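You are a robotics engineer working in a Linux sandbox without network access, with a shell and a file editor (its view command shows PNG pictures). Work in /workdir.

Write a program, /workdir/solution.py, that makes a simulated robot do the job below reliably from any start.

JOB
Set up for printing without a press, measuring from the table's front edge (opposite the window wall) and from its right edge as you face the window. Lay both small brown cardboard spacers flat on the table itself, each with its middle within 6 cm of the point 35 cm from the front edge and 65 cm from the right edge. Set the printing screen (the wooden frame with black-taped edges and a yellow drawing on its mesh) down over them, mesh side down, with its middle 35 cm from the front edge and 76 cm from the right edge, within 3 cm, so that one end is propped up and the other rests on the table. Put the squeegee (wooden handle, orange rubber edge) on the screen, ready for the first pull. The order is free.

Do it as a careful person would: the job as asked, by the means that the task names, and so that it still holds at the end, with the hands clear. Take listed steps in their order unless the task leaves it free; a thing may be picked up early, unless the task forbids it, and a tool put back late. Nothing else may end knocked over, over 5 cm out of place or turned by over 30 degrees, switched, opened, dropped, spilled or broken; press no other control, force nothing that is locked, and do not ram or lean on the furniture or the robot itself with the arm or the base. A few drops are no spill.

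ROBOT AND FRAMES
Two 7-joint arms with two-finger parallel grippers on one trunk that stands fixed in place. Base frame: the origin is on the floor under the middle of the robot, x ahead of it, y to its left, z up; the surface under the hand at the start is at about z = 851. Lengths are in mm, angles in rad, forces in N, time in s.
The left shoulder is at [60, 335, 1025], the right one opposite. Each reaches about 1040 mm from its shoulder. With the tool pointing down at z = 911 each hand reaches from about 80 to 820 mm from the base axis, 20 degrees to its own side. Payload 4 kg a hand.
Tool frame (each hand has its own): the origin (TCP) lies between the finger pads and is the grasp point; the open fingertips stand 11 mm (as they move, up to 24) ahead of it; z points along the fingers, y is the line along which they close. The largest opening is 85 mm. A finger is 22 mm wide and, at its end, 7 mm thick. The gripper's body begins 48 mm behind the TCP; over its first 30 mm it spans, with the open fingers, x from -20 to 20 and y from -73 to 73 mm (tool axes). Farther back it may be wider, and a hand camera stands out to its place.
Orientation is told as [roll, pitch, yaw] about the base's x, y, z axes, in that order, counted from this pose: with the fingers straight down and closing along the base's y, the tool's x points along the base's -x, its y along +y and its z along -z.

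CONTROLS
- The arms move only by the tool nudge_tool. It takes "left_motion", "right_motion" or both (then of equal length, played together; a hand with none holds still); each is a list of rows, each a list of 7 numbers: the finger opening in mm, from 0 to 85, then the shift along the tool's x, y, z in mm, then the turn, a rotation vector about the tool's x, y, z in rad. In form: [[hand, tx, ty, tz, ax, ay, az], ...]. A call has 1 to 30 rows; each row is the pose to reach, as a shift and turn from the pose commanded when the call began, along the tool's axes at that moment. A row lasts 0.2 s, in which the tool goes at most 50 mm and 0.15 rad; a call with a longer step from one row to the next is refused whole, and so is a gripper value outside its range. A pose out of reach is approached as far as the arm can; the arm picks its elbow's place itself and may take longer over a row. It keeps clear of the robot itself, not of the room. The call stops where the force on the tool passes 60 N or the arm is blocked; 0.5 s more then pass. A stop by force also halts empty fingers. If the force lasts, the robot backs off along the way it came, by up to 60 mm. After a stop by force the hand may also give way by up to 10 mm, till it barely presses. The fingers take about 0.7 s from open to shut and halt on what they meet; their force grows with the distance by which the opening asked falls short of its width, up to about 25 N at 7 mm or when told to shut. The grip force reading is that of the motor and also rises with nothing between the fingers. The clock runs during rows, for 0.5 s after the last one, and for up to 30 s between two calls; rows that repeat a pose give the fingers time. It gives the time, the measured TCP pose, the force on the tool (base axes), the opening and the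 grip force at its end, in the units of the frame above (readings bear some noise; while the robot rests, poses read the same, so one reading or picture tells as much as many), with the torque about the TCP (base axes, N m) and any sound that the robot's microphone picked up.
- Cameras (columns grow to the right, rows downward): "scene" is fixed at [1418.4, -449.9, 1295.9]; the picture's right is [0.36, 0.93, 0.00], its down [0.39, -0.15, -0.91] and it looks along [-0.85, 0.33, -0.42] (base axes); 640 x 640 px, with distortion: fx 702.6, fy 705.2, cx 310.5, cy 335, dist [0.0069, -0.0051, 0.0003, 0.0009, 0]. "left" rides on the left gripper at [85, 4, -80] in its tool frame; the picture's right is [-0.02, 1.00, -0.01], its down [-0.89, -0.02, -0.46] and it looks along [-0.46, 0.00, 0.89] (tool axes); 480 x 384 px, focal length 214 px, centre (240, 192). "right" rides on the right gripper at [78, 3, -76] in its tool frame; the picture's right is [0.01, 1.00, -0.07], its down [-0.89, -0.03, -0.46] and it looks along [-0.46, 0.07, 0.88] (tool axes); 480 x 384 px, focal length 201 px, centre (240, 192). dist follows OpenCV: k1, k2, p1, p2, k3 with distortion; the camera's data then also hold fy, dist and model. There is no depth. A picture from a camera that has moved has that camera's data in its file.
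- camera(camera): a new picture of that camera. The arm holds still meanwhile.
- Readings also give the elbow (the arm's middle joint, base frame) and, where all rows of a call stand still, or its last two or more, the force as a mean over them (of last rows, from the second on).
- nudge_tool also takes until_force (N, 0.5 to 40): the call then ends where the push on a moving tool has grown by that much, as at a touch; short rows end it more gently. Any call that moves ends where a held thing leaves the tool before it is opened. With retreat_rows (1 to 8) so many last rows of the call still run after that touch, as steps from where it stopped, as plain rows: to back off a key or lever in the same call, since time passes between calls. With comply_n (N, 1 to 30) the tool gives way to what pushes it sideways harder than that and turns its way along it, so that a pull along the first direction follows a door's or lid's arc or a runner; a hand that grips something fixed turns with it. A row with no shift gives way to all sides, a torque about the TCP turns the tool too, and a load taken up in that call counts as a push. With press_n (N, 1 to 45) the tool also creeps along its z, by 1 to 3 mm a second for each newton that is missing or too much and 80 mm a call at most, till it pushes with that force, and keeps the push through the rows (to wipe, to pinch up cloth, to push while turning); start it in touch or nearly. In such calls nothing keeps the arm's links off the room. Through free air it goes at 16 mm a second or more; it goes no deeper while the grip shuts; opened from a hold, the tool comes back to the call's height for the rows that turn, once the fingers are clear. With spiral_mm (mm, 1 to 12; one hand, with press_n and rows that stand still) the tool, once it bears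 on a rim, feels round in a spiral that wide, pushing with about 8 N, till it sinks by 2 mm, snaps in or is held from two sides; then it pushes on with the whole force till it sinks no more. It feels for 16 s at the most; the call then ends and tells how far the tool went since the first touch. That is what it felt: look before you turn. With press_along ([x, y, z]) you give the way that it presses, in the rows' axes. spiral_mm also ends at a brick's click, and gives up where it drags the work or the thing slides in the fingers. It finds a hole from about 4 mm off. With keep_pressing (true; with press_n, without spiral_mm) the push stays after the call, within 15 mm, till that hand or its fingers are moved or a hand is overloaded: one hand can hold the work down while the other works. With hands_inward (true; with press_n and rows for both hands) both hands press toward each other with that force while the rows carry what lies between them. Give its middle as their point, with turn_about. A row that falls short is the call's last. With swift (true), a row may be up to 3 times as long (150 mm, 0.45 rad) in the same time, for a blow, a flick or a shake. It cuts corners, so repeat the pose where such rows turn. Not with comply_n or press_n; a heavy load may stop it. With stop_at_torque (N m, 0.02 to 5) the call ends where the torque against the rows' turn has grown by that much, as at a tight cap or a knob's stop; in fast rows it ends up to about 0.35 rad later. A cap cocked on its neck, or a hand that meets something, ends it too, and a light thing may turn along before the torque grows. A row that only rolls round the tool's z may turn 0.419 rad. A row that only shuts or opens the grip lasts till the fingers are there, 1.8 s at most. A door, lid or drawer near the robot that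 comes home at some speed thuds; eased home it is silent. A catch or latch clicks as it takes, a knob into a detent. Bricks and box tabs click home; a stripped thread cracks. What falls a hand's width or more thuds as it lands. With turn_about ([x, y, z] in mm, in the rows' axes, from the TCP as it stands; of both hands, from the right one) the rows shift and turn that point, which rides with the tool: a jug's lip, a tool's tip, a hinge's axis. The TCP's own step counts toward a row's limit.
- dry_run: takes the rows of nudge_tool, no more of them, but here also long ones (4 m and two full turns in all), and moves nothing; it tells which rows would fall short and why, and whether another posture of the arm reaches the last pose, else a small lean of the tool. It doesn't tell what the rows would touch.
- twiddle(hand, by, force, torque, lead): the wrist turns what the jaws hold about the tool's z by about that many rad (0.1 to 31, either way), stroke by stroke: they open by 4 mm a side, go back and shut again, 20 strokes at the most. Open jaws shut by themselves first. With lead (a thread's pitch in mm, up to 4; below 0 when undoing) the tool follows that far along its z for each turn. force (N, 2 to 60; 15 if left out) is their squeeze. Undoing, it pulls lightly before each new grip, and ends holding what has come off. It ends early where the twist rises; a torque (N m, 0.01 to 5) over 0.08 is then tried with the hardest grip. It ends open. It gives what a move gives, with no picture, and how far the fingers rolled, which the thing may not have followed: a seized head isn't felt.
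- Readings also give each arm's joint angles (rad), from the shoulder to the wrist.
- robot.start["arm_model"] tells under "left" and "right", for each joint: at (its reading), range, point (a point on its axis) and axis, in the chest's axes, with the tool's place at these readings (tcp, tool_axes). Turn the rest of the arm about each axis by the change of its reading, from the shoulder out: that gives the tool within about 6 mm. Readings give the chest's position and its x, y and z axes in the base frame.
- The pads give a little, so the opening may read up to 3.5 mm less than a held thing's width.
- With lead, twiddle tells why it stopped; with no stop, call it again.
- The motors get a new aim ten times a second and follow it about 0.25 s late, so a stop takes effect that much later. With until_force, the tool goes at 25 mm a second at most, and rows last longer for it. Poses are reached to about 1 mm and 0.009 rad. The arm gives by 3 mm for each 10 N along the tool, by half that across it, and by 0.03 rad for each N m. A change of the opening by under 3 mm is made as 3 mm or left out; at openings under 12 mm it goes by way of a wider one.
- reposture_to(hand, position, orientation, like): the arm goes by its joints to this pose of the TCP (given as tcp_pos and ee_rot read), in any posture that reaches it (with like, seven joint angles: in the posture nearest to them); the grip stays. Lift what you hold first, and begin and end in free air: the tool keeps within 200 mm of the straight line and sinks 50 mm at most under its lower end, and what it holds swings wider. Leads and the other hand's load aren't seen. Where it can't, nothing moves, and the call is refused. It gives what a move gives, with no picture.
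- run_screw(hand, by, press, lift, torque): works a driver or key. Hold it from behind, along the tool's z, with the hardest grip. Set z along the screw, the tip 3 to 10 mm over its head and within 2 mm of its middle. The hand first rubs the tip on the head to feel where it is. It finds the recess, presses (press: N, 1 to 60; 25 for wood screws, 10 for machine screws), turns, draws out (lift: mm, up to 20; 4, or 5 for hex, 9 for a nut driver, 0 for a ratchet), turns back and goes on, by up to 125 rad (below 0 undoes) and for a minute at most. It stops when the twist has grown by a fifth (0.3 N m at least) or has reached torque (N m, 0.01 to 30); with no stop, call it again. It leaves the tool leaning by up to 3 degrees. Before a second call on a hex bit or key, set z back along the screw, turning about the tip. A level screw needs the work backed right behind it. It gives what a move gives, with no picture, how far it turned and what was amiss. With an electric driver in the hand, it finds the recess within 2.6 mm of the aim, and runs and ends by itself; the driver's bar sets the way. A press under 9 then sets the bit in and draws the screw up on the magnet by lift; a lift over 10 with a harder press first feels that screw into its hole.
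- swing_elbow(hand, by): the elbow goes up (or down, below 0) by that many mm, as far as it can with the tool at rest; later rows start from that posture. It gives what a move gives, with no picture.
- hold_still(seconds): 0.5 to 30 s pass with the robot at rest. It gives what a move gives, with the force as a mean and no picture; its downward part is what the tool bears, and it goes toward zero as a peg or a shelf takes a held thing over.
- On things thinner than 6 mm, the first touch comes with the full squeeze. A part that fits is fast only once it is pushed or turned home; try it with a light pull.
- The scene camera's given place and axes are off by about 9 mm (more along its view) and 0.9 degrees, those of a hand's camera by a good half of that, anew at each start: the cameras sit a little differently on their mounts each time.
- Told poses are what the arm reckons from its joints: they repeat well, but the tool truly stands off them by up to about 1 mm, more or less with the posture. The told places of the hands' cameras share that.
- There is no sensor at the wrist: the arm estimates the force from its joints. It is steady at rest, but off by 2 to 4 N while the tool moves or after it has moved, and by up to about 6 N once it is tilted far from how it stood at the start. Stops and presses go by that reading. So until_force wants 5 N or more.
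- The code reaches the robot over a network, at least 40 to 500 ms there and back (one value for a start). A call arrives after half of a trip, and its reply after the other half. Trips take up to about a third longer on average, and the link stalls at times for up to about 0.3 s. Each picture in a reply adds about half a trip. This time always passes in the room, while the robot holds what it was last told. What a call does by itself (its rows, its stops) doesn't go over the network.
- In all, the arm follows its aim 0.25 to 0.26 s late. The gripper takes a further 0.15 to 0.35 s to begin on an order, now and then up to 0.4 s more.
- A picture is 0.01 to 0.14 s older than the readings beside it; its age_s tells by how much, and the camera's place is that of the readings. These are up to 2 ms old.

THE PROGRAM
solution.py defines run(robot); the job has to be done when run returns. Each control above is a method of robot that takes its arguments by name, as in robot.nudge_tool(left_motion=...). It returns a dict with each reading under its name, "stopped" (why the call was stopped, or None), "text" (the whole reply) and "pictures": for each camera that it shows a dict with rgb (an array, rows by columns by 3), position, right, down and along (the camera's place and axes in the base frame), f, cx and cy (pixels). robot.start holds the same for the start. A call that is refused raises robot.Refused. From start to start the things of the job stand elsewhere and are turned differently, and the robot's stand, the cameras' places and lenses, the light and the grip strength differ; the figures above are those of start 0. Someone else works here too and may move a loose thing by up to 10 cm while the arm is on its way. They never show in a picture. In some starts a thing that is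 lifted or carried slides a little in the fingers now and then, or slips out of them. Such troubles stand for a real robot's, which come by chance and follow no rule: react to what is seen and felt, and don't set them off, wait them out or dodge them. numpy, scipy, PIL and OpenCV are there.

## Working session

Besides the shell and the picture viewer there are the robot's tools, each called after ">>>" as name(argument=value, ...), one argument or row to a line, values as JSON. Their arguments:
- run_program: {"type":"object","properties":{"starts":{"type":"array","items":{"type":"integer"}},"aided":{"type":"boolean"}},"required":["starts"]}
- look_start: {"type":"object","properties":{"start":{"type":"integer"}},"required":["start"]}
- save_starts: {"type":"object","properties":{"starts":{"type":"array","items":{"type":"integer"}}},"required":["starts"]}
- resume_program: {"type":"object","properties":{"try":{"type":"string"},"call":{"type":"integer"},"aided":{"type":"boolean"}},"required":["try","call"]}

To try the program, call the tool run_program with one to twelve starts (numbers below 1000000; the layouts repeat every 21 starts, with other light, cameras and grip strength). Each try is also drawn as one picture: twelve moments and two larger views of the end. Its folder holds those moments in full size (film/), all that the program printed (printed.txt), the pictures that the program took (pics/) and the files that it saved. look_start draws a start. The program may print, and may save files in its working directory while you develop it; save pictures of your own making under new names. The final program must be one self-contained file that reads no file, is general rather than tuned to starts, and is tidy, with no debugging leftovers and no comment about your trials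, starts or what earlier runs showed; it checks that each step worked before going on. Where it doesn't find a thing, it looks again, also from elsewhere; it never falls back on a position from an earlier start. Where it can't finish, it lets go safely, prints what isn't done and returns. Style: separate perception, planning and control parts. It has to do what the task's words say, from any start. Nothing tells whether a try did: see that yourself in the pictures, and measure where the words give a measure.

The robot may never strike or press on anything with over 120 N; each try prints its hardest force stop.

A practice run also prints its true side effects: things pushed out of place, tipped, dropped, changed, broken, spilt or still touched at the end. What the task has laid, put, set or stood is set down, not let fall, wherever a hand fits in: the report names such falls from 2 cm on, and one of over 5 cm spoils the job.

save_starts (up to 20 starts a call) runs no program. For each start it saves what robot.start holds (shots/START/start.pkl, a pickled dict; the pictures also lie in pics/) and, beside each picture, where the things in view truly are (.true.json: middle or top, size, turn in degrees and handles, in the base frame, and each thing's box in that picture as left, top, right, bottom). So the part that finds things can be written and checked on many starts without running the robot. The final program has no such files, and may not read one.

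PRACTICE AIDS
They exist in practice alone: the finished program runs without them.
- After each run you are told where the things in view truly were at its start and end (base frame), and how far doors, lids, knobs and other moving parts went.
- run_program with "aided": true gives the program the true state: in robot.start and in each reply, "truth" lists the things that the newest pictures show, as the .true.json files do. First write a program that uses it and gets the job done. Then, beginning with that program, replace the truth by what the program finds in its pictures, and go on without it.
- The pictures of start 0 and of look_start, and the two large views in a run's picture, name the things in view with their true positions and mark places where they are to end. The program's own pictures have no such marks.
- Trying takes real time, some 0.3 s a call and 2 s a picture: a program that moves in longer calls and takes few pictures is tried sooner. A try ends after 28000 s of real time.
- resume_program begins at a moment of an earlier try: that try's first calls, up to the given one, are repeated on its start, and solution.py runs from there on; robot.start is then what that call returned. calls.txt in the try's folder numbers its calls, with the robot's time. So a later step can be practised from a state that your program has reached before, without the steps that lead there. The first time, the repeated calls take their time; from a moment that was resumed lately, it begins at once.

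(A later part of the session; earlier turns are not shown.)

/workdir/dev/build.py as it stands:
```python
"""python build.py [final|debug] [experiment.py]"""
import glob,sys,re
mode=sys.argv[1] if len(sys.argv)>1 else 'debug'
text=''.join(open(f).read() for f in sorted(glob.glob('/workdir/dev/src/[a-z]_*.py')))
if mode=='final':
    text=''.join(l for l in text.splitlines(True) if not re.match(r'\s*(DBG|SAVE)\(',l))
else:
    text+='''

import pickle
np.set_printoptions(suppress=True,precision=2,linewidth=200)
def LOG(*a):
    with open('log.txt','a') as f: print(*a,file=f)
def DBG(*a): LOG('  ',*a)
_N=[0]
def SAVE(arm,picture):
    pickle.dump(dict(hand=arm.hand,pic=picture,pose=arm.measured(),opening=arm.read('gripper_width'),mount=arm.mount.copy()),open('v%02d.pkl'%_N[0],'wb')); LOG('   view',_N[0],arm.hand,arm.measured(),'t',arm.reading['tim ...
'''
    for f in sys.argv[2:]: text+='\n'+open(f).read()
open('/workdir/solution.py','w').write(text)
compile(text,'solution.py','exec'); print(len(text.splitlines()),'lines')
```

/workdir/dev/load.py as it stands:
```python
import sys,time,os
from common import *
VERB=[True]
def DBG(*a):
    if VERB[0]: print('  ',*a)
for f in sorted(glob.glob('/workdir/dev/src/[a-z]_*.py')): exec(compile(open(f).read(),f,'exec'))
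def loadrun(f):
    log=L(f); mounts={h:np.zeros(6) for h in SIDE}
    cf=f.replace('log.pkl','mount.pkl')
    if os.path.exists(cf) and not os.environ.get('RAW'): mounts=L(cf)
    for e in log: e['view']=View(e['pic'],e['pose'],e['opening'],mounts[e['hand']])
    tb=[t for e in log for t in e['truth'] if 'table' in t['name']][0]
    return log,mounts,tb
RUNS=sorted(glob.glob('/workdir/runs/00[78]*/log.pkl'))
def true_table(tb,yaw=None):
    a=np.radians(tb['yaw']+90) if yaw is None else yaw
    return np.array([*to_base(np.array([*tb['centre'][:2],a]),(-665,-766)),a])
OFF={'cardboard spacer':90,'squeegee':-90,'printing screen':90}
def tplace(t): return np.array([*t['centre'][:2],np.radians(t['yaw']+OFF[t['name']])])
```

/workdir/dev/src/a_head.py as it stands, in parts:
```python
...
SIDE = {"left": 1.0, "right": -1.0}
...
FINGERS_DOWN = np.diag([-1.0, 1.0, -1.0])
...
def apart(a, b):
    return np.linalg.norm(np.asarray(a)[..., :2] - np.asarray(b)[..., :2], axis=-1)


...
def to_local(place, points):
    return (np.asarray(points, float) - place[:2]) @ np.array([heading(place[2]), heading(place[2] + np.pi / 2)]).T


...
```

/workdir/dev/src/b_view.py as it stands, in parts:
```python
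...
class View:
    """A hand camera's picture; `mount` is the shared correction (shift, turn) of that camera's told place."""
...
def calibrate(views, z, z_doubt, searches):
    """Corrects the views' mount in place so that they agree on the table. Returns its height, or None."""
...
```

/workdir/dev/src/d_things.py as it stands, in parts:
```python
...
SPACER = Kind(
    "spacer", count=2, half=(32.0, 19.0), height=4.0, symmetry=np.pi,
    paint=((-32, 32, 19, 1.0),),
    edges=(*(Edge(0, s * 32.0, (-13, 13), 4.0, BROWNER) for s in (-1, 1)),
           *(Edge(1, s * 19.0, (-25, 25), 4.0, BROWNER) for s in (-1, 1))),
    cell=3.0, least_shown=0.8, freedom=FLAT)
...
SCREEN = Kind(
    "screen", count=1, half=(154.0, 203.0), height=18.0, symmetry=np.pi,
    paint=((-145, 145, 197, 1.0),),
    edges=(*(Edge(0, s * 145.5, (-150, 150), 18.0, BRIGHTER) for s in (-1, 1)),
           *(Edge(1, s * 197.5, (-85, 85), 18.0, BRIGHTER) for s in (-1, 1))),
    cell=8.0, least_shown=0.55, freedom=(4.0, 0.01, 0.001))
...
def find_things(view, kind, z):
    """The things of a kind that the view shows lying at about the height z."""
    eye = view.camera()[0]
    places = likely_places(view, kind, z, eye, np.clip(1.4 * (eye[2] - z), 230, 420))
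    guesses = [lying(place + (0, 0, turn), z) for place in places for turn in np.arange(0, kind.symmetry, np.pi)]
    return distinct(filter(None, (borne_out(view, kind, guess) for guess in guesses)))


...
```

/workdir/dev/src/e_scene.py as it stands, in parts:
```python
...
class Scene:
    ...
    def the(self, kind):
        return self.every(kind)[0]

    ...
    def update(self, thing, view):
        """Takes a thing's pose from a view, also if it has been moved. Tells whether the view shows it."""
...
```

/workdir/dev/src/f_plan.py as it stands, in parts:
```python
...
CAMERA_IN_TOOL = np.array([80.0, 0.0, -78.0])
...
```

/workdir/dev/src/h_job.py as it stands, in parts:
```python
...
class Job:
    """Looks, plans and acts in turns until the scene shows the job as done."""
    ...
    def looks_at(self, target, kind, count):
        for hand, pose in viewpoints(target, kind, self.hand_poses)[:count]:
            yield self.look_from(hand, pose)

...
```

```bash
cd /workdir/dev && grep -v "^   view" ../runs/020_start77777/log.txt | sed -n '/PLAN screen/,$p' | head -14 | cut -c1-170; cat > e8.py <<'E'
_real_propped=Job.finds_screen_propped
_count=[0]
def _fake(self):
    _count[0]+=1
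    screen=self.scene.the(SCREEN)
    if _count[0]==1:
        for view in self.looks_at(screen.pose, SCREEN, 4): self.scene.update(screen, view)
        return False
    return _real_propped(self)
Job.finds_screen_propped=_fake
E
python build.py debug e8.py
```

```text
   PLAN screen right grasp [ 659.99 -299.51  878.4    -0.     -0.     -4.49] release [508.34 182.39 881.2    0.     0.    -4.71] lift 26.0 to [350. 742.]
   confirm screen None
   free fit 0.2 [0.27 0.  ]
   update screen uv [499.18 291.56] by [-0.06 -0.19 -0.    0.    0.   -0.  ] z 0.0 [ 0.   -0.   12.71] shown 1.0
   update spacer uv [389.35 650.71] by [ 0.03  0.05 -0.   -0.    0.    0.  ] z 0.0 [-0.    0.    0.44] shown 1.0
   update spacer uv [311.79 650.75] by [ 0.06  0.07 -0.    0.    0.    0.  ] z 0.0 [-0.   -0.    0.34] shown 1.0
   PLAN screen right grasp [ 659.9  -299.54  878.4     0.      0.     -1.35] release [508.34 182.39 881.2    0.     0.    -1.57] lift 26.0 to [350. 742.]
   confirm screen (array([-0.04, -0.01,  0.  , -0.  ,  0.  ,  0.  ]), np.float64(0.0))
   take depth [ 0.09 -0.02 -0.15 -0.    0.    0.  ]
   width 28.8 33.7 [-1.2, 0.2, -0.6]
   set down [ 0.18  0.28 -1.4   0.   -0.   -0.  ]
   free fit 3.0 [-0.09 -0.  ]
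   update screen uv [347.64 740.18] by [-2.36 -1.81  0.2  -0.   -0.    0.  ] z 3.0 [-0.09 -0.    0.1 ] shown 0.98
   PLAN squeegee left grasp [363.86 -79.23 876.57  -0.07   0.     1.57] release [646.18 264.68 880.57  -0.07  -0.    -0.  ] lift 35.3 to [347.64 810.18]
1368 lines
```

>>> run_program(
  starts=[231,236,233],
)

```text
start 231: the program ran to its end; ended at 396 s after 156 calls; force stops 0; side effects: none; picture: runs/021_start231/film.png
truly, at the start (base frame, mm): cardboard spacer middle [455.0, -21.0, 850.0], turned 136.0 degrees; work table middle [1026.0, 175.0, 423.0], turned -97.0 degrees; cardboard spacer middle [470.0, 52.0, 850.0], turned 96.0 degrees; printing screen middle [735.0, -239.0, 857.0], turned -84.0 degrees; squeegee middle [401.0, -244.0, 859.0], turned 84.0 degrees
truly, at the end (base frame, mm): work table middle [1026.0, 175.0, 423.0], turned -97.0 degrees; printing screen middle [711.0, 186.0, 860.0], turned -96.0 degrees; squeegee middle [718.0, 257.0, 862.0], turned -7.0 degrees; long tape strip middle [740.0, 542.0, 855.0], its own corners [[727.0, 683.0, 858.0], [708.0, 409.0, 881.0], [755.0, 403.0, 872.0], [775.0, 678.0, 862.0]], 100% lying open; release paper middle [787.0, 537.0, 857.0], its own corners [[714.0, 697.0, 861.0], [694.0, 395.0, 891.0], [860.0, 376.0, 860.0], [881.0, 678.0, 885.0]], 100% lying open
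Done: the screen is propped on both spacers, with the squeegee on it.

start 236: the program ran to its end; ended at 427 s after 170 calls; force stops 0; side effects: none; picture: runs/021_start236/film.png
truly, at the start (base frame, mm): cardboard spacer middle [399.0, 51.0, 855.0], turned 145.0 degrees; work table middle [931.0, 222.0, 428.0], turned -90.0 degrees; cardboard spacer middle [379.0, 198.0, 855.0], turned -97.0 degrees; printing screen middle [797.0, -269.0, 862.0], turned -77.0 degrees; squeegee middle [369.0, -279.0, 864.0], turned -123.0 degrees
truly, at the end (base frame, mm): work table middle [931.0, 222.0, 428.0], turned -90.0 degrees; printing screen middle [617.0, 196.0, 865.0], turned -90.0 degrees; squeegee middle [613.0, 266.0, 868.0], turned 0.0 degrees; long tape strip middle [604.0, 554.0, 861.0], its own corners [[575.0, 692.0, 864.0], [588.0, 417.0, 887.0], [635.0, 417.0, 877.0], [623.0, 693.0, 867.0]], 100% lying open; release paper middle [651.0, 553.0, 862.0], its own corners [[560.0, 704.0, 867.0], [575.0, 402.0, 896.0], [742.0, 403.0, 865.0], [728.0, 705.0, 890.0]], 100% lying open; short tape strip middle [658.0, 623.0, 857.0], its own corners [[639.0, 675.0, 864.0], [653.0, 567.0, 855.0], [676.0, 570.0, 855.0], [663.0, 678.0, 868.0]], 100% lying open; short tape strip middle [662.0, 489.0, 858.0], its own corners [[653.0, 544.0, 855.0], [648.0, 436.0, 869.0], [672.0, 434.0, 866.0], [677.0, 543.0, 855.0]], 100% lying open; short tape strip middle [700.0, 623.0, 860.0], its own corners [[689.0, 676.0, 871.0], [686.0, 569.0, 854.0], [710.0, 568.0, 854.0], [713.0, 675.0, 875.0]], 100% lying open; short tape strip middle [704.0, 489.0, 856.0], its own corners [[683.0, 541.0, 855.0], [701.0, 433.0, 864.0], [725.0, 437.0, 860.0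], [707.0, 545.0, 855.0]], 100% lying open
truly, parts that move: pressure roller turns from 0 (shut) to 360 (open) degrees: 0 at the start, 0 to 0 on the way, 0 at the end
Done: the screen is propped on both spacers, with the squeegee on it.

start 233: the program ran to its end; ended at 389 s after 168 calls; force stops 0; side effects: none; picture: runs/021_start233/film.png
truly, at the start (base frame, mm): cardboard spacer middle [424.0, 119.0, 845.0], turned -157.0 degrees; work table middle [914.0, 360.0, 418.0], turned -85.0 degrees; cardboard spacer middle [384.0, 286.0, 845.0], turned 43.0 degrees; printing screen middle [806.0, -90.0, 852.0], turned -72.0 degrees; squeegee middle [432.0, -63.0, 854.0], turned -123.0 degrees
truly, at the end (base frame, mm): work table middle [914.0, 360.0, 418.0], turned -85.0 degrees; printing screen middle [604.0, 306.0, 855.0], turned -85.0 degrees; squeegee middle [596.0, 377.0, 858.0], turned 5.0 degrees; long tape strip middle [559.0, 662.0, 851.0], its own corners [[516.0, 797.0, 854.0], [556.0, 525.0, 876.0], [603.0, 530.0, 867.0], [563.0, 803.0, 857.0]], 100% lying open; short tape strip middle [623.0, 604.0, 848.0], its own corners [[608.0, 658.0, 844.0], [615.0, 550.0, 859.0], [639.0, 550.0, 856.0], [632.0, 659.0, 845.0]], 100% lying open; release paper middle [606.0, 667.0, 852.0], its own corners [[500.0, 808.0, 856.0], [546.0, 509.0, 886.0], [712.0, 526.0, 854.0], [667.0, 826.0, 880.0]], 100% lying open; short tape strip middle [665.0, 608.0, 845.0], its own corners [[639.0, 658.0, 845.0], [668.0, 553.0, 853.0], [691.0, 558.0, 850.0], [662.0, 664.0, 845.0]], 100% lying open; short tape strip middle [605.0, 737.0, 847.0], its own corners [[581.0, 787.0, 854.0], [606.0, 681.0, 845.0], [629.0, 686.0, 844.0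], [604.0, 792.0, 858.0]], 100% lying open; short tape strip middle [647.0, 741.0, 849.0], its own corners [[631.0, 793.0, 861.0], [639.0, 686.0, 844.0], [663.0, 687.0, 844.0], [654.0, 794.0, 865.0]], 100% lying open
truly, parts that move: pressure roller turns from 0 (shut) to 360 (open) degrees: 0 at the start, 0 to 0 on the way, 0 at the end
Done: the screen is propped on both spacers, with the squeegee on it.
```

```bash
cd /workdir/dev; for d in ../runs/021_*; do echo "${d:8}"; grep "update spacer\|PLAN screen" $d/log.txt | tail -9 | sed 's/ by .*//; s/grasp.* to/to/' | tr '\n' ';' | tr -s ' '; echo; done; python build.py final && python lint.py && cp ../solution.py final_022.py
```

```text
021_start231
 update spacer uv [387.79 649.65]; update spacer uv [120.29 504.99]; update spacer uv [311.24 649.35]; update spacer uv [387.86 649.64]; PLAN screen right to [350. 742.]; PLAN screen left to [350. 330.]; update spacer uv [385.5 648.46]; update spacer uv [308.99 646.82]; PLAN screen right to [350. 742.];
021_start233
 update spacer uv [311.13 650.2 ]; update spacer uv [389.33 650.19]; update spacer uv [389.39 650.49]; update spacer uv [311.19 650.13]; PLAN screen right to [350. 742.]; PLAN screen left to [350. 330.]; update spacer uv [386.51 650.76]; update spacer uv [307.67 649.18]; PLAN screen left to [350. 742.];
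021_start236
 update spacer uv [310.67 649.45]; update spacer uv [388.28 650.06]; update spacer uv [311.45 650.75]; update spacer uv [389.1 651.47]; PLAN screen right to [350. 742.]; PLAN screen right to [350. 330.]; update spacer uv [309.44 649.14]; update spacer uv [388.24 650.91]; PLAN screen right to [350. 742.];
1327 lines
unused ['_', '__init__', 'run']
triple blanks []
trailing []
long []
words ['run', 'Runs', 'run']
```

>>> run_program(
  starts=[1008,1010,1012,1014,1016,1018,1020,1022,1024,1026,1028,654321],
)

```text
start 1008: the program ran to its end; ended at 303 s after 110 calls; force stops 0; side effects: none; picture: runs/022_start1008/film.png
truly, at the start (base frame, mm): cardboard spacer middle [455.0, -21.0, 847.0], turned 136.0 degrees; work table middle [1026.0, 175.0, 420.0], turned -97.0 degrees; cardboard spacer middle [470.0, 52.0, 847.0], turned 96.0 degrees; printing screen middle [735.0, -239.0, 854.0], turned -84.0 degrees; squeegee middle [401.0, -244.0, 856.0], turned 84.0 degrees; long tape strip middle [740.0, 542.0, 853.0], its own corners [[727.0, 683.0, 856.0], [708.0, 409.0, 879.0], [755.0, 403.0, 870.0], [775.0, 678.0, 859.0]], 100% lying open
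truly, at the end (base frame, mm): work table middle [1026.0, 175.0, 420.0], turned -97.0 degrees; printing screen middle [712.0, 189.0, 857.0], turned -96.0 degrees; squeegee middle [719.0, 261.0, 860.0], turned -7.0 degrees; long tape strip middle [740.0, 542.0, 853.0], its own corners [[727.0, 683.0, 856.0], [708.0, 409.0, 879.0], [755.0, 403.0, 870.0], [775.0, 678.0, 859.0]], 100% lying open; release paper middle [787.0, 537.0, 854.0], its own corners [[714.0, 697.0, 859.0], [694.0, 395.0, 888.0], [860.0, 378.0, 863.0], [881.0, 678.0, 882.0]], 100% lying open
Done: the screen is propped on both spacers, with the squeegee on it.

start 1010: the program ran to its end; ended at 372 s after 138 calls; force stops 0; side effects: none; picture: runs/022_start1010/film.png
truly, at the start (base frame, mm): cardboard spacer middle [424.0, 119.0, 853.0], turned -157.0 degrees; work table middle [914.0, 360.0, 426.0], turned -85.0 degrees; cardboard spacer middle [384.0, 286.0, 853.0], turned 43.0 degrees; printing screen middle [806.0, -90.0, 860.0], turned -72.0 degrees; squeegee middle [432.0, -63.0, 862.0], turned -123.0 degrees
truly, at the end (base frame, mm): work table middle [914.0, 360.0, 426.0], turned -85.0 degrees; printing screen middle [602.0, 310.0, 863.0], turned -85.0 degrees; squeegee middle [595.0, 379.0, 865.0], turned 5.0 degrees; long tape strip middle [559.0, 661.0, 858.0], its own corners [[518.0, 796.0, 861.0], [555.0, 524.0, 885.0], [602.0, 528.0, 876.0], [565.0, 801.0, 865.0]], 100% lying open; short tape strip middle [623.0, 602.0, 855.0], its own corners [[608.0, 656.0, 852.0], [613.0, 548.0, 867.0], [637.0, 548.0, 863.0], [632.0, 657.0, 853.0]], 100% lying open; release paper middle [606.0, 665.0, 860.0], its own corners [[502.0, 807.0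, 864.0], [544.0, 509.0, 896.0], [710.0, 524.0, 866.0], [669.0, 823.0, 888.0]], 100% lying open; short tape strip middle [664.0, 605.0, 853.0], its own corners [[639.0, 655.0, 852.0], [667.0, 550.0, 861.0], [690.0, 555.0, 858.0], [662.0, 661.0, 852.0]], 100% lying open; short tape strip middle [606.0, 735.0, 855.0], its own corners [[583.0, 786.0, 862.0], [606.0, 679.0, 852.0], [630.0, 684.0, 852.0], [606.0, 790.0, 865.0]], 100% lying open; short tape strip middle [648.0, 738.0, 857.0], its own corners [[633.0, 791.0, 868.0], [639.0, 683.0, 852.0], [663.0, 685.0, 852.0], [657.0, 791.0, 872.0]], 100% lying open
truly, parts that move: pressure roller turns from 0 (shut) to 360 (open) degrees: 0 at the start, 0 to 0 on the way, 0 at the end
Done: the screen is propped on both spacers, with the squeegee on it.

start 1012: the program ran to its end; ended at 281 s after 109 calls; force stops 0; side effects: none; picture: runs/022_start1012/film.png
truly, at the start (base frame, mm): cardboard spacer middle [482.0, 35.0, 847.0], turned -143.0 degrees; work table middle [1004.0, 251.0, 420.0], turned -93.0 degrees; cardboard spacer middle [520.0, 117.0, 847.0], turned -103.0 degrees; printing screen middle [787.0, -234.0, 854.0], turned -80.0 degrees; squeegee middle [426.0, -111.0, 856.0], turned 91.0 degrees
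truly, at the end (base frame, mm): work table middle [1004.0, 251.0, 420.0], turned -93.0 degrees; printing screen middle [689.0, 240.0, 857.0], turned -93.0 degrees; squeegee middle [692.0, 311.0, 860.0], turned -3.0 degrees; long tape strip middle [693.0, 598.0, 853.0], its own corners [[670.0, 737.0, 855.0], [670.0, 462.0, 878.0], [717.0, 460.0, 869.0], [718.0, 736.0, 859.0]], 100% lying open; release paper middle [740.0, 595.0, 854.0], its own corners [[656.0, 750.0, 858.0], [657.0, 448.0, 888.0], [824.0, 440.0, 857.0], [824.0, 743.0, 882.0]], 100% lying open; short tape strip middle [748.0, 530.0, 850.0], its own corners [[741.0, 586.0, 846.0], [731.0, 478.0, 861.0], [755.0, 475.0, 858.0], [765.0, 583.0, 847.0]], 100% lying open; short tape strip middle [750.0, 664.0, 849.0], its own corners [[734.0, 718.0, 856.0], [742.0, 609.0, 847.0], [766.0, 611.0, 846.0], [757.0, 719.0, 860.0]], 100% lying open
truly, parts that move: pressure roller turns from 0 (shut) to 360 (open) degrees: 0 at the start, 0 to 0 on the way, 0 at the end
Done: the screen is propped on both spacers, with the squeegee on it.

start 1014: the program ran to its end; ended at 312 s after 129 calls; force stops 0; side effects: none; picture: runs/022_start1014/film.png
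truly, at the start (base frame, mm): cardboard spacer middle [410.0, 47.0, 856.0], turned 87.0 degrees; work table middle [910.0, 316.0, 429.0], turned -88.0 degrees; cardboard spacer middle [405.0, 132.0, 856.0], turned 104.0 degrees; printing screen middle [688.0, -150.0, 863.0], turned -75.0 degrees; squeegee middle [365.0, -176.0, 865.0], turned -128.0 degrees
truly, at the end (base frame, mm): work table middle [910.0, 316.0, 429.0], turned -88.0 degrees; printing screen middle [597.0, 278.0, 866.0], turned -88.0 degrees; squeegee middle [596.0, 350.0, 868.0], turned 2.0 degrees; long tape strip middle [570.0, 634.0, 861.0], its own corners [[535.0, 770.0, 864.0], [559.0, 497.0, 887.0], [606.0, 499.0, 878.0], [583.0, 774.0, 868.0]], 100% lying open; release paper middle [617.0, 636.0, 863.0], its own corners [[520.0, 782.0, 867.0], [548.0, 481.0, 897.0], [714.0, 489.0, 866.0], [688.0, 790.0, 891.0]], 100% lying open; short tape strip middle [631.0, 571.0, 858.0], its own corners [[619.0, 626.0, 855.0], [619.0, 518.0, 870.0], [643.0, 517.0, 866.0], [643.0, 626.0, 856.0]], 100% lying open; short tape strip middle [673.0, 573.0, 856.0], its own corners [[650.0, 624.0, 855.0], [672.0, 518.0, 864.0], [696.0, 522.0, 861.0], [673.0, 629.0, 855.0]], 100% lying open; short tape strip middle [621.0, 705.0, 858.0], its own corners [[600.0, 757.0, 865.0], [618.0, 649.0, 855.0], [642.0, 653.0, 855.0], [624.0, 760.0, 868.0]], 100% lying open; short tape strip middle [663.0, 707.0, 860.0], its own corners [[650.0, 760.0, 871.0], [651.0, 652.0, 855.0], [675.0, 652.0, 855.0], [674.0, 759.0, 875.0]], 100% lying open
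truly, parts that move: pressure roller turns from 0 (shut) to 360 (open) degrees: 0 at the start, 0 to 0 on the way, 0 at the end
Done: the screen is propped on both spacers, with the squeegee on it.

start 1016: the program ran to its end; ended at 296 s after 109 calls; force stops 0; side effects: none; picture: runs/022_start1016/film.png
truly, at the start (base frame, mm): cardboard spacer middle [444.0, 34.0, 858.0], turned -1.0 degrees; work table middle [960.0, 258.0, 431.0], turned -88.0 degrees; cardboard spacer middle [462.0, 209.0, 858.0], turned 155.0 degrees; printing screen middle [836.0, -216.0, 865.0], turned -76.0 degrees; squeegee middle [370.0, -137.0, 867.0], turned -84.0 degrees
truly, at the end (base frame, mm): work table middle [960.0, 258.0, 431.0], turned -88.0 degrees; printing screen middle [646.0, 223.0, 868.0], turned -88.0 degrees; squeegee middle [642.0, 294.0, 871.0], turned 2.0 degrees; long tape strip middle [624.0, 579.0, 864.0], its own corners [[590.0, 716.0, 867.0], [611.0, 442.0, 890.0], [658.0, 444.0, 880.0], [638.0, 719.0, 870.0]], 100% lying open; release paper middle [671.0, 580.0, 865.0], its own corners [[575.0, 728.0, 870.0], [599.0, 427.0, 899.0], [766.0, 432.0, 868.0], [743.0, 734.0, 893.0]], 100% lying open; short tape strip middle [684.0, 516.0, 861.0], its own corners [[673.0, 571.0, 858.0], [671.0, 463.0, 872.0], [695.0, 462.0, 869.0], [697.0, 570.0, 858.0]], 100% lying open; short tape strip middle [725.0, 517.0, 859.0], its own corners [[703.0, 569.0, 858.0], [724.0, 462.0, 867.0], [748.0, 466.0, 863.0], [727.0, 573.0, 858.0]], 100% lying open
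truly, parts that move: pressure roller turns from 0 (shut) to 360 (open) degrees: 0 at the start, 0 to 0 on the way, 0 at the end; tape brake knob turns from 0 (shut) to 180 (open) degrees: 0 at the start, 0 to 0 on the way, 0 at the end; tape reel turns from 0 (shut) to 360 (open) degrees: 0 at the start, 0 to 0 on the way, 0 at the end
Done: the screen is propped on both spacers, with the squeegee on it.

start 1018: the program ran to its end; ended at 309 s after 128 calls; force stops 0; side effects: none; picture: runs/022_start1018/film.png
truly, at the start (base frame, mm): cardboard spacer middle [469.0, 37.0, 857.0], turned 54.0 degrees; work table middle [951.0, 187.0, 430.0], turned -92.0 degrees; cardboard spacer middle [457.0, 220.0, 857.0], turned -85.0 degrees; printing screen middle [728.0, -258.0, 864.0], turned -79.0 degrees; squeegee middle [408.0, -481.0, 866.0], turned 117.0 degrees; short tape strip middle [691.0, 462.0, 860.0], its own corners [[684.0, 518.0, 856.0], [676.0, 410.0, 871.0], [699.0, 407.0, 868.0], [708.0, 516.0, 857.0]], 100% lying open
truly, at the end (base frame, mm): work table middle [951.0, 187.0, 430.0], turned -92.0 degrees; printing screen middle [635.0, 171.0, 867.0], turned -92.0 degrees; squeegee middle [637.0, 241.0, 870.0], turned -2.0 degrees; long tape strip middle [636.0, 529.0, 862.0], its own corners [[611.0, 668.0, 865.0], [614.0, 393.0, 888.0], [661.0, 392.0, 879.0], [659.0, 667.0, 869.0]], 100% lying open; release paper middle [682.0, 527.0, 864.0], its own corners [[597.0, 681.0, 868.0], [602.0, 378.0, 898.0], [768.0, 374.0, 867.0], [764.0, 676.0, 892.0]], 100% lying open; short tape strip middle [691.0, 597.0, 859.0], its own corners [[674.0, 650.0, 866.0], [684.0, 541.0, 857.0], [708.0, 543.0, 856.0],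 [698.0, 651.0, 870.0]], 100% lying open; short tape strip middle [691.0, 462.0, 860.0], its own corners [[684.0, 518.0, 856.0], [676.0, 410.0, 871.0], [699.0, 407.0, 868.0], [708.0, 516.0, 857.0]], 100% lying open; short tape strip middle [733.0, 595.0, 861.0], its own corners [[724.0, 649.0, 873.0], [718.0, 541.0, 856.0], [742.0, 540.0, 856.0], [748.0, 647.0, 876.0]], 100% lying open; short tape strip middle [733.0, 461.0, 857.0], its own corners [[714.0, 514.0, 857.0], [729.0, 406.0, 865.0], [752.0, 408.0, 862.0], [738.0, 517.0, 857.0]], 100% lying open
Done: the screen is propped on both spacers, with the squeegee on it.

start 1020: the program ran to its end; ended at 331 s after 139 calls; force stops 0; side effects: none; picture: runs/022_start1020/film.png
truly, at the start (base frame, mm): cardboard spacer middle [431.0, 57.0, 857.0], turned -117.0 degrees; work table middle [978.0, 239.0, 430.0], turned -91.0 degrees; cardboard spacer middle [442.0, 325.0, 857.0], turned 18.0 degrees; printing screen middle [768.0, -199.0, 864.0], turned -78.0 degrees; squeegee middle [440.0, -298.0, 866.0], turned 176.0 degrees
truly, at the end (base frame, mm): work table middle [978.0, 239.0, 430.0], turned -91.0 degrees; printing screen middle [663.0, 218.0, 867.0], turned -91.0 degrees; squeegee middle [662.0, 288.0, 870.0], turned -1.0 degrees; long tape strip middle [657.0, 575.0, 863.0], its own corners [[629.0, 714.0, 866.0], [639.0, 439.0, 888.0], [686.0, 438.0, 879.0], [677.0, 714.0, 869.0]], 100% lying open; release paper middle [704.0, 575.0, 864.0], its own corners [[615.0, 726.0, 869.0], [626.0, 424.0, 898.0], [793.0, 423.0, 867.0], [783.0, 725.0, 892.0]], 100% lying open; short tape strip middle [714.0, 510.0, 860.0], its own corners [[705.0, 565.0, 857.0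], [699.0, 457.0, 871.0], [723.0, 455.0, 868.0], [729.0, 564.0, 857.0]], 100% lying open; short tape strip middle [711.0, 644.0, 859.0], its own corners [[693.0, 697.0, 866.0], [706.0, 588.0, 857.0], [729.0, 591.0, 856.0], [717.0, 699.0, 870.0]], 100% lying open; short tape strip middle [756.0, 509.0, 858.0], its own corners [[736.0, 562.0, 857.0], [753.0, 454.0, 866.0], [776.0, 457.0, 862.0], [760.0, 565.0, 857.0]], 100% lying open; short tape strip middle [753.0, 643.0, 861.0], its own corners [[743.0, 697.0, 873.0], [739.0, 589.0, 856.0], [763.0, 588.0, 856.0], [767.0, 695.0, 877.0]], 100% lying open
The squeegee slipped out of the fingers.
Done: the screen is propped on both spacers, with the squeegee on it.

start 1022: the program ran to its end; ended at 317 s after 131 calls; force stops 0; side effects: none; picture: runs/022_start1022/film.png
truly, at the start (base frame, mm): cardboard spacer middle [445.0, 93.0, 857.0], turned 141.0 degrees; work table middle [963.0, 204.0, 430.0], turned -90.0 degrees; cardboard spacer middle [460.0, 227.0, 857.0], turned 135.0 degrees; printing screen middle [797.0, -272.0, 864.0], turned -77.0 degrees; squeegee middle [443.0, -329.0, 866.0], turned 132.0 degrees
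truly, at the end (base frame, mm): work table middle [963.0, 204.0, 430.0], turned -90.0 degrees; printing screen middle [648.0, 179.0, 867.0], turned -90.0 degrees; squeegee middle [646.0, 249.0, 870.0], turned 0.0 degrees; long tape strip middle [637.0, 536.0, 862.0], its own corners [[608.0, 674.0, 865.0], [620.0, 400.0, 888.0], [667.0, 400.0, 879.0], [655.0, 675.0, 869.0]], 100% lying open; release paper middle [684.0, 536.0, 864.0], its own corners [[593.0, 687.0, 868.0], [607.0, 385.0, 898.0], [774.0, 385.0, 867.0], [761.0, 687.0, 892.0]], 100% lying open; short tape strip middle [690.0, 606.0, 859.0], its own corners [[672.0, 658.0, 866.0], [685.0, 550.0, 857.0], [709.0, 553.0, 856.0], [695.0, 660.0, 869.0]], 100% lying open; short tape strip middle [695.0, 471.0, 860.0], its own corners [[685.0, 526.0, 856.0], [680.0, 418.0, 871.0], [704.0, 417.0, 868.0], [709.0, 525.0, 857.0]], 100% lying open; short tape strip middle [732.0, 605.0, 861.0], its own corners [[722.0, 659.0, 872.0], [718.0, 551.0, 856.0], [742.0, 550.0, 856.0], [745.0, 657.0, 876.0]], 100% lying open; short tape strip middle [736.0, 471.0, 857.0], its own corners [[716.0, 523.0, 856.0], [734.0, 416.0, 865.0], [757.0, 419.0, 862.0], [739.0, 527.0, 857.0]], 100% lying open
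truly, parts that move: pressure roller turns from 0 (shut) to 360 (open) degrees: 0 at the start, 0 to 0 on the way, 0 at the end
Done: the screen is propped on both spacers, with the squeegee on it.

start 1024: the program ran to its end; ended at 304 s after 127 calls; force stops 0; side effects: none; picture: runs/022_start1024/film.png
truly, at the start (base frame, mm): cardboard spacer middle [452.0, -65.0, 846.0], turned -39.0 degrees; work table middle [1003.0, 106.0, 419.0], turned -97.0 degrees; cardboard spacer middle [502.0, 28.0, 846.0], turned -150.0 degrees; printing screen middle [797.0, -367.0, 853.0], turned -84.0 degrees; squeegee middle [403.0, -345.0, 855.0], turned -163.0 degrees
truly, at the end (base frame, mm): work table middle [1003.0, 106.0, 419.0], turned -97.0 degrees; printing screen middle [688.0, 118.0, 856.0], turned -97.0 degrees; squeegee middle [695.0, 188.0, 858.0], turned -7.0 degrees; long tape strip middle [719.0, 475.0, 851.0], its own corners [[706.0, 616.0, 854.0], [685.0, 341.0, 877.0], [732.0, 336.0, 868.0], [754.0, 611.0, 858.0]], 100% lying open; release paper middle [765.0, 469.0, 853.0], its own corners [[693.0, 630.0, 857.0], [671.0, 328.0, 887.0], [837.0, 308.0, 856.0], [860.0, 610.0, 881.0]], 100% lying open; short tape strip middle [780.0, 537.0, 848.0], its own corners [[768.0, 592.0, 855.0], [768.0, 483.0, 846.0], [792.0, 483.0, 845.0], [792.0, 591.0, 858.0]], 100% lying open
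truly, parts that move: pressure roller turns from 0 (shut) to 360 (open) degrees: 0 at the start, 0 to 0 on the way, 0 at the end
Done: the screen is propped on both spacers, with the squeegee on it.

start 1026: the program ran to its end; ended at 476 s after 199 calls; force stops 0; side effects: none; picture: runs/022_start1026/film.png
truly, at the start (base frame, mm): cardboard spacer middle [503.0, -37.0, 842.0], turned -19.0 degrees; work table middle [1002.0, 285.0, 415.0], turned -88.0 degrees; cardboard spacer middle [456.0, 111.0, 842.0], turned -91.0 degrees; printing screen middle [880.0, -189.0, 849.0], turned -76.0 degrees; squeegee middle [460.0, -330.0, 851.0], turned 170.0 degrees
truly, at the end (base frame, mm): work table middle [1002.0, 285.0, 415.0], turned -88.0 degrees; printing screen middle [689.0, 252.0, 852.0], turned -88.0 degrees; squeegee middle [686.0, 324.0, 855.0], turned 2.0 degrees; long tape strip middle [667.0, 607.0, 847.0], its own corners [[634.0, 745.0, 850.0], [654.0, 470.0, 873.0], [701.0, 472.0, 864.0], [682.0, 747.0, 854.0]], 100% lying open; release paper middle [714.0, 608.0, 849.0], its own corners [[619.0, 757.0, 853.0], [642.0, 455.0, 883.0], [809.0, 460.0, 852.0], [787.0, 762.0, 877.0]], 100% lying open; short tape strip middle [727.0, 544.0, 845.0], its own corners [[716.0, 599.0, 841.0], [714.0, 491.0, 856.0], [738.0, 490.0, 853.0], [740.0, 598.0, 842.0]], 100% lying open; short tape strip middle [719.0, 678.0, 844.0], its own corners [[698.0, 730.0, 851.0], [715.0, 622.0, 842.0], [739.0, 626.0, 841.0], [722.0, 733.0, 855.0]], 100% lying open; short tape strip middle [768.0, 545.0, 842.0], its own corners [[746.0, 597.0, 842.0], [767.0, 490.0, 850.0], [791.0, 494.0, 847.0], [770.0, 601.0, 842.0]], 100% lying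 open; short tape strip middle [760.0, 679.0, 846.0], its own corners [[748.0, 733.0, 858.0], [748.0, 625.0, 841.0], [772.0, 625.0, 841.0], [772.0, 731.0, 861.0]], 100% lying open
truly, parts that move: pressure roller turns from 0 (shut) to 360 (open) degrees: 0 at the start, 0 to 0 on the way, 0 at the end
The spacer slipped out of the fingers.
The spacer slipped out of the fingers.
The squeegee slipped out of the fingers.
The screen slipped out of the fingers.
Done: the screen is propped on both spacers, with the squeegee on it.

start 1028: the program ran to its end; ended at 347 s after 136 calls; force stops 0; side effects: none; picture: runs/022_start1028/film.png
truly, at the start (base frame, mm): cardboard spacer middle [463.0, -95.0, 846.0], turned -10.0 degrees; work table middle [964.0, 150.0, 419.0], turned -94.0 degrees; cardboard spacer middle [493.0, 113.0, 846.0], turned 175.0 degrees; printing screen middle [782.0, -308.0, 853.0], turned -81.0 degrees; squeegee middle [372.0, -316.0, 855.0], turned -58.0 degrees
truly, at the end (base frame, mm): work table middle [964.0, 150.0, 419.0], turned -94.0 degrees; printing screen middle [648.0, 148.0, 856.0], turned -94.0 degrees; squeegee middle [653.0, 219.0, 858.0], turned -4.0 degrees; long tape strip middle [663.0, 504.0, 851.0], its own corners [[643.0, 644.0, 854.0], [636.0, 369.0, 877.0], [683.0, 366.0, 868.0], [691.0, 642.0, 858.0]], 100% lying open; release paper middle [709.0, 501.0, 853.0], its own corners [[630.0, 658.0, 857.0], [623.0, 355.0, 887.0], [789.0, 344.0, 856.0], [797.0, 646.0, 881.0]], 100% lying open; short tape strip middle [721.0, 570.0, 848.0], its own corners [[706.0, 623.0, 855.0], [712.0, 514.0, 845.0], [736.0, 516.0, 845.0], [730.0, 624.0, 858.0]], 100% lying open; short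 tape strip middle [716.0, 435.0, 848.0], its own corners [[710.0, 491.0, 845.0], [698.0, 383.0, 860.0], [721.0, 380.0, 856.0], [734.0, 488.0, 846.0]], 100% lying open; short tape strip middle [763.0, 566.0, 850.0], its own corners [[756.0, 621.0, 861.0], [745.0, 513.0, 845.0], [769.0, 511.0, 845.0], [780.0, 617.0, 865.0]], 100% lying open; short tape strip middle [757.0, 432.0, 846.0], its own corners [[741.0, 486.0, 845.0], [751.0, 377.0, 854.0], [774.0, 379.0, 851.0], [765.0, 488.0, 845.0]], 100% lying open
truly, parts that move: pressure roller turns from 0 (shut) to 360 (open) degrees: 0 at the start, 0 to 0 on the way, 0 at the end; tape brake knob turns from 0 (shut) to 180 (open) degrees: 0 at the start, 0 to 0 on the way, 0 at the end; tape reel turns from 0 (shut) to 360 (open) degrees: 0 at the start, 0 to 0 on the way, 0 at the end
Done: the screen is propped on both spacers, with the squeegee on it.

start 654321: the program ran to its end; ended at 340 s after 130 calls; force stops 0; side effects: none; picture: runs/022_start654321/film.png
truly, at the start (base frame, mm): cardboard spacer middle [517.0, 4.0, 852.0], turned -107.0 degrees; work table middle [978.0, 313.0, 425.0], turned -84.0 degrees; cardboard spacer middle [498.0, 132.0, 852.0], turned -171.0 degrees; printing screen middle [845.0, -151.0, 859.0], turned -72.0 degrees; squeegee middle [518.0, -168.0, 861.0], turned -82.0 degrees
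truly, at the end (base frame, mm): work table middle [978.0, 313.0, 425.0], turned -84.0 degrees; printing screen middle [669.0, 259.0, 862.0], turned -84.0 degrees; squeegee middle [661.0, 328.0, 864.0], turned 5.0 degrees; long tape strip middle [620.0, 611.0, 858.0], its own corners [[577.0, 745.0, 860.0], [617.0, 474.0, 885.0], [664.0, 478.0, 875.0], [625.0, 751.0, 864.0]], 100% lying open; release paper middle [667.0, 615.0, 859.0], its own corners [[562.0, 756.0, 863.0], [607.0, 458.0, 895.0], [773.0, 475.0, 866.0], [729.0, 773.0, 887.0]], 100% lying open; short tape strip middle [684.0, 552.0, 855.0], its own corners [[670.0, 606.0, 851.0], [676.0, 498.0, 867.0], [700.0, 499.0, 864.0], [694.0, 607.0, 852.0]], 100% lying open; short tape strip middle [667.0, 685.0, 854.0], its own corners [[643.0, 735.0, 861.0], [667.0, 629.0, 852.0], [691.0, 634.0, 851.0], [666.0, 740.0, 864.0]], 100% lying open; short tape strip middle [726.0, 556.0, 853.0], its own corners [[700.0, 606.0, 851.0], [729.0, 501.0, 862.0], [752.0, 506.0, 858.0], [724.0, 612.0, 852.0]], 100% lying open; short tape strip middle [708.0, 689.0, 856.0], its own corners [[693.0, 741.0, 867.0], [700.0, 634.0, 851.0], [724.0, 635.0, 851.0], [716.0, 742.0, 871.0]], 100% lying open
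truly, parts that move: pressure roller turns from 0 (shut) to 360 (open) degrees: 0 at the start, 0 to 0 on the way, 0 at the end
Done: the screen is propped on both spacers, with the squeegee on it.
```

```bash
cd /workdir/dev; cat > chk22.py <<'E'
from load import *
import json
from PIL import Image
from multiprocessing import Pool
VERB[0]=False; cv2.setNumThreads(1)
T={1008:((1026,175,-97),854,(712,189,857),856,(719,261,860)),1010:((914,360,-85),860,(602,310,863),862,(595,379,865)),
1012:((1004,251,-93),854,(689,240,857),856,(692,311,860)),1014:((910,316,-88),863,(597,278,866),865,(596,350,868)),
1016:((960,258,-88),865,(646,223,868),867,(642,294,871)),1018:((951,187,-92),864,(635,171,867),866,(637,241,870)),
1020:((978,239,-91),864,(663,218,867),866,(662,288,870)),1022:((963,204,-90),864,(648,179,867),866,(646,249,870)),
1024:((1003,106,-97),853,(688,118,856),855,(695,188,858)),1026:((1002,285,-88),849,(689,252,852),851,(686,324,855)),
1028:((964,150,-94),853,(648,148,856),855,(653,219,858)),654321:((978,313,-84),859,(669,259,862),861,(661,328,864))}
def one(s):
    tb,z0,sc,q0,sq=T[s]; table=true_table(dict(centre=tb,yaw=tb[2]))
    uv=to_local(table,sc[:2]); out=f'{s}: screen uv {uv.round()} off {np.hypot(*(uv-(350,760))):.0f} up {sc[2]-z0}; squeegee from screen middle {(to_local(table,sq[:2])-uv).round()} up {sq[2]-q0};'
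    mounts={h:np.zeros(6) for h in SIDE}; A={}; V=[]
    for f in sorted(glob.glob(f'/workdir/runs/022_start{s}/pics/*.png')):
        if '/000_' in f: continue
        h=f.split('_')[-1][:-4]; p=json.load(open(f[:-3]+'json')); p['rgb']=np.array(Image.open(f).convert('RGB'))
        C=np.array([p['right'],p['down'],p['along']]).T; A.setdefault(h,FINGERS_DOWN@C); R=C@A[h].T
        pose=np.array([*(p['position']-R@CAMERA_IN_TOOL),*Rotation.from_matrix(R@FINGERS_DOWN).as_euler('xyz')])
        V.append((h,View(p,pose,85,mounts[h])))
    z=z0-9
    for h in SIDE: calibrate([v for g,v in V[:15] if g==h],z,0.5,(14,4))
    seen=[]
    for h,v in V[:14:-1]:
        for t in find_things(v,SPACER,z):
            if all(apart(t.pose,o.pose)>20 for o in seen): seen.append(t)
        if len(seen)>=2: break
    return out+' spacers last seen off '+str([round(float(np.hypot(*(to_local(table,t.pose[:2])-(350,650))))) for t in seen])
if __name__=='__main__':
    with Pool(2) as P:
        for o in P.imap(one,T): print(o,flush=True)
E
OMP_NUM_THREADS=1 python chk22.py; ls ../runs/022_start1026/film; python - <<'E'
import glob
from PIL import Image,ImageDraw
ds=sorted(glob.glob('/workdir/runs/022_*'),key=lambda d:int(d.split('start')[1]))
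W=420; S=None
for k,d in enumerate(ds):
    im=Image.open(sorted(glob.glob(d+'/film/*'))[-1]).convert('RGB'); im=im.resize((W,im.height*W//im.width)); ImageDraw.Draw(im).text((4,4),d.split('start')[1],fill='red')
    S=S or Image.new('RGB',(4*W,3*im.height)); S.paste(im,(k%4*W,k//4*im.height))
S.save('/workdir/dev/ends_022.png')
E
```

```text
1008: screen uv [352. 742.] off 18 up 3; squeegee from screen middle [-2. 72.] up 4; spacers last seen off [41, 37]
1010: screen uv [350. 743.] off 17 up 3; squeegee from screen middle [-1. 69.] up 3; spacers last seen off [39, 39]
1012: screen uv [351. 739.] off 21 up 3; squeegee from screen middle [-1. 71.] up 4; spacers last seen off [40, 37]
1014: screen uv [351. 739.] off 21 up 3; squeegee from screen middle [ 2. 72.] up 3; spacers last seen off [41, 36]
1016: screen uv [350. 742.] off 18 up 3; squeegee from screen middle [-2. 71.] up 4; spacers last seen off [39, 40]
1018: screen uv [350. 739.] off 21 up 3; squeegee from screen middle [-0. 70.] up 4; spacers last seen off [38, 39]
1020: screen uv [350. 740.] off 20 up 3; squeegee from screen middle [-2. 70.] up 4; spacers last seen off [39, 38]
1022: screen uv [350. 741.] off 19 up 3; squeegee from screen middle [-2. 70.] up 4; spacers last seen off [38, 38]
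1024: screen uv [351. 740.] off 20 up 3; squeegee from screen middle [-2. 70.] up 3; spacers last seen off [38, 38]
1026: screen uv [351. 744.] off 16 up 3; squeegee from screen middle [-0. 72.] up 4; spacers last seen off [38, 39]
1028: screen uv [350. 742.] off 18 up 3; squeegee from screen middle [ 0. 71.] up 3; spacers last seen off [41, 37]
654321: screen uv [352. 745.] off 16 up 3; squeegee from screen middle [-1. 69.] up 3; spacers last seen off [39, 39]
00_0s.png
01_26s.png
02_51s.png
03_88s.png
04_109s.png
05_164s.png
06_206s.png
07_247s.png
08_292s.png
09_345s.png
10_407s.png
11_476s.png
```

View /workdir/dev/ends_022.png

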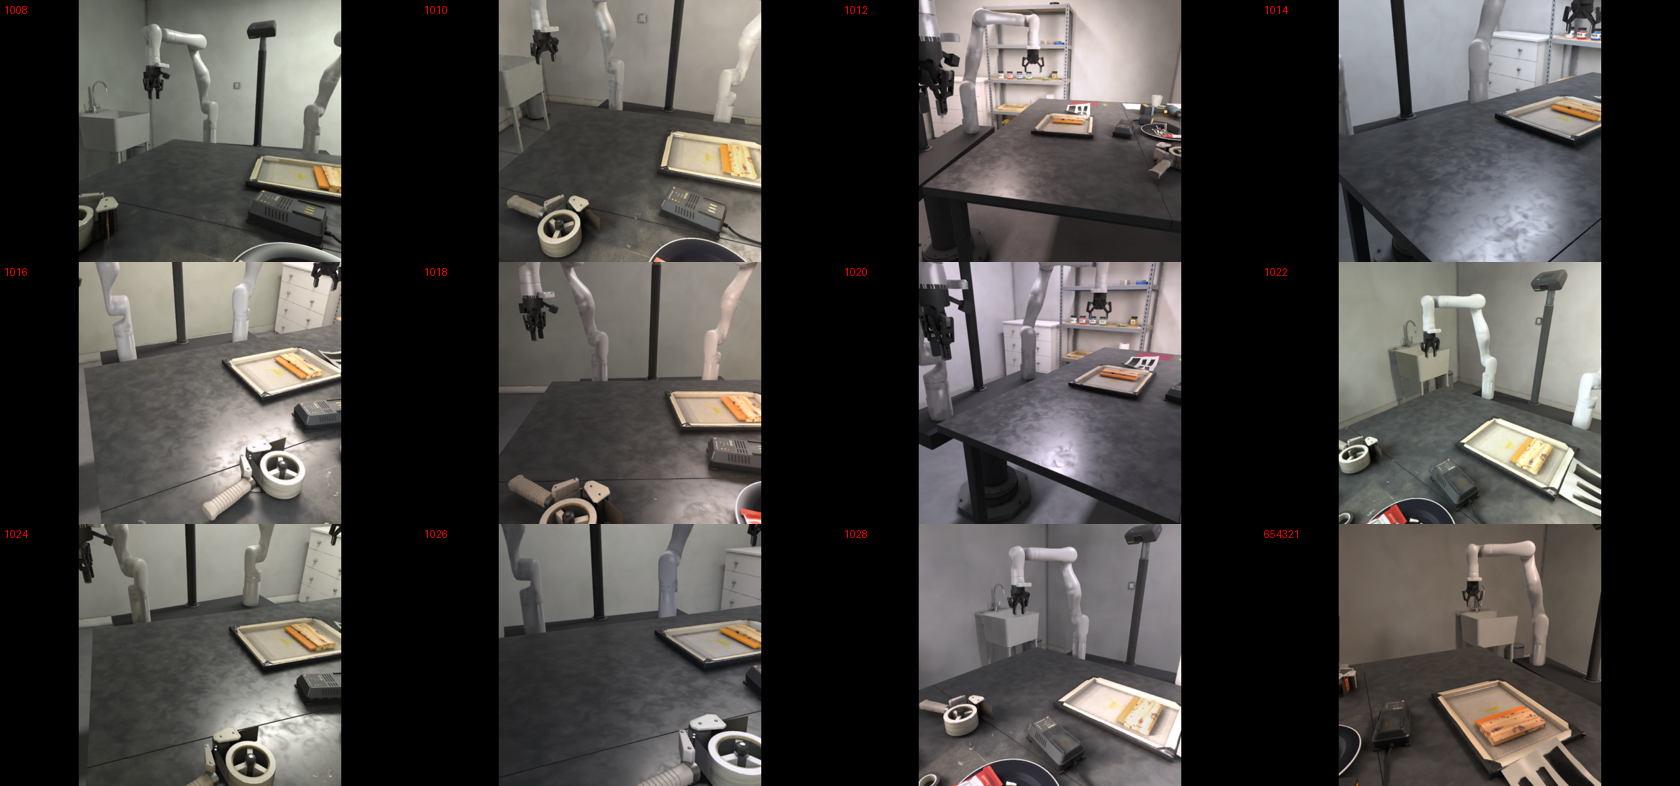

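View /workdir/runs/022_start1026/film.png

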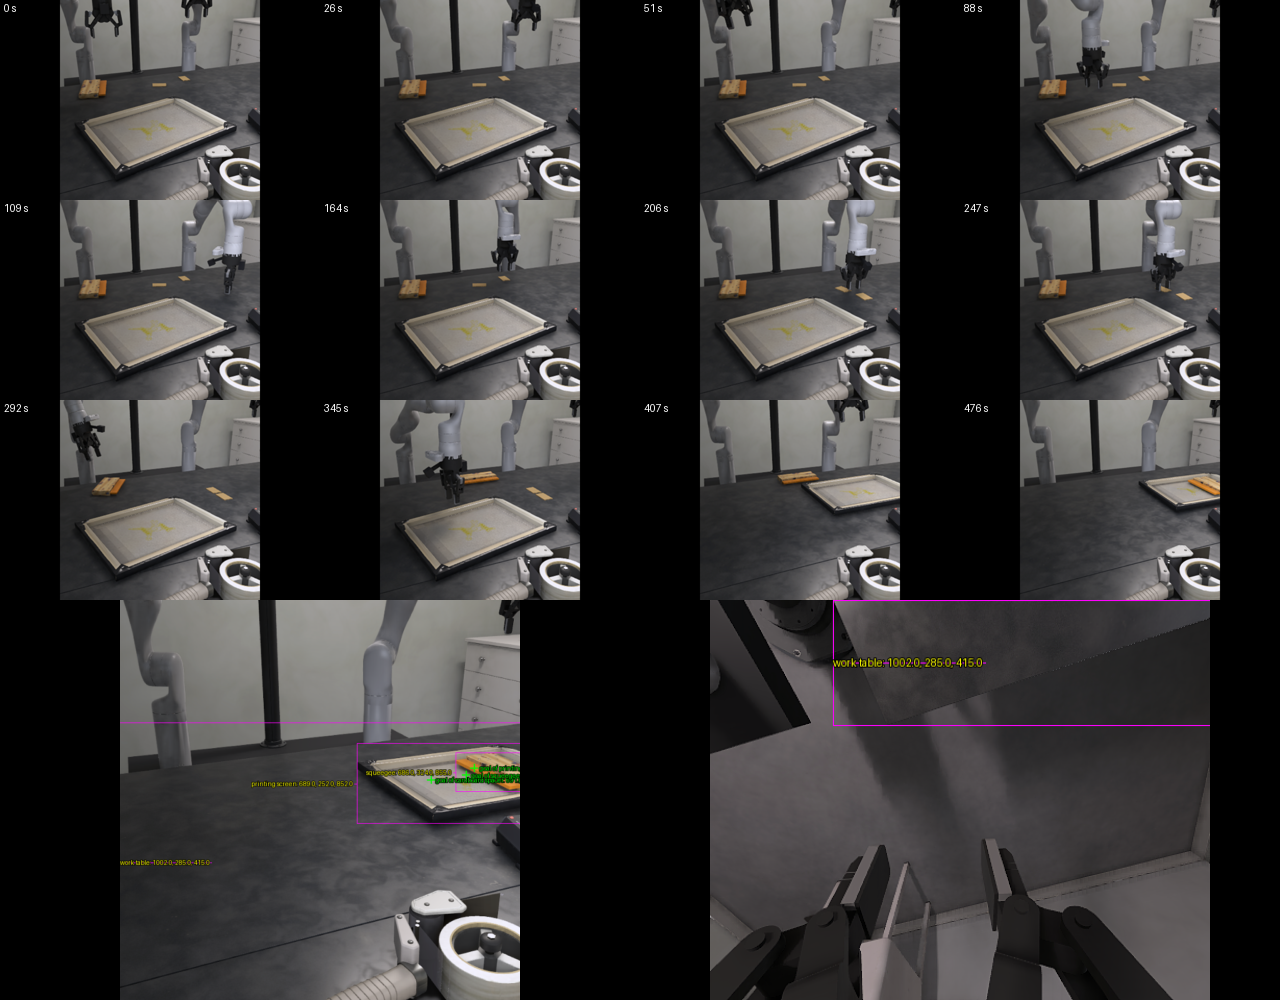

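```bash
cd /workdir && cmp solution.py runs/022_start1026/solution.py && echo "same file as tried" && grep -n "^import\|^from\|print(" solution.py && python dev/lint.py
```

```text
same file as tried
7:import contextlib
8:import itertools
9:from dataclasses import dataclass, replace
11:import cv2
12:import numpy as np
13:from scipy import ndimage
14:from scipy.optimize import least_squares
15:from scipy.spatial.transform import Rotation
1145:            print(f"The {transfer.thing.kind.name} slipped out of the fingers.")
1323:        print("Done: the screen is propped on both spacers, with the squeegee on it.")
1325:        print(f"Stopped: {trouble}. Not done: {', '.join(Job.PARTS[kind] for kind in job.undone)}.")
unused ['_', '__init__', 'run']
triple blanks []
trailing []
long []
words ['run', 'Runs', 'run']
```

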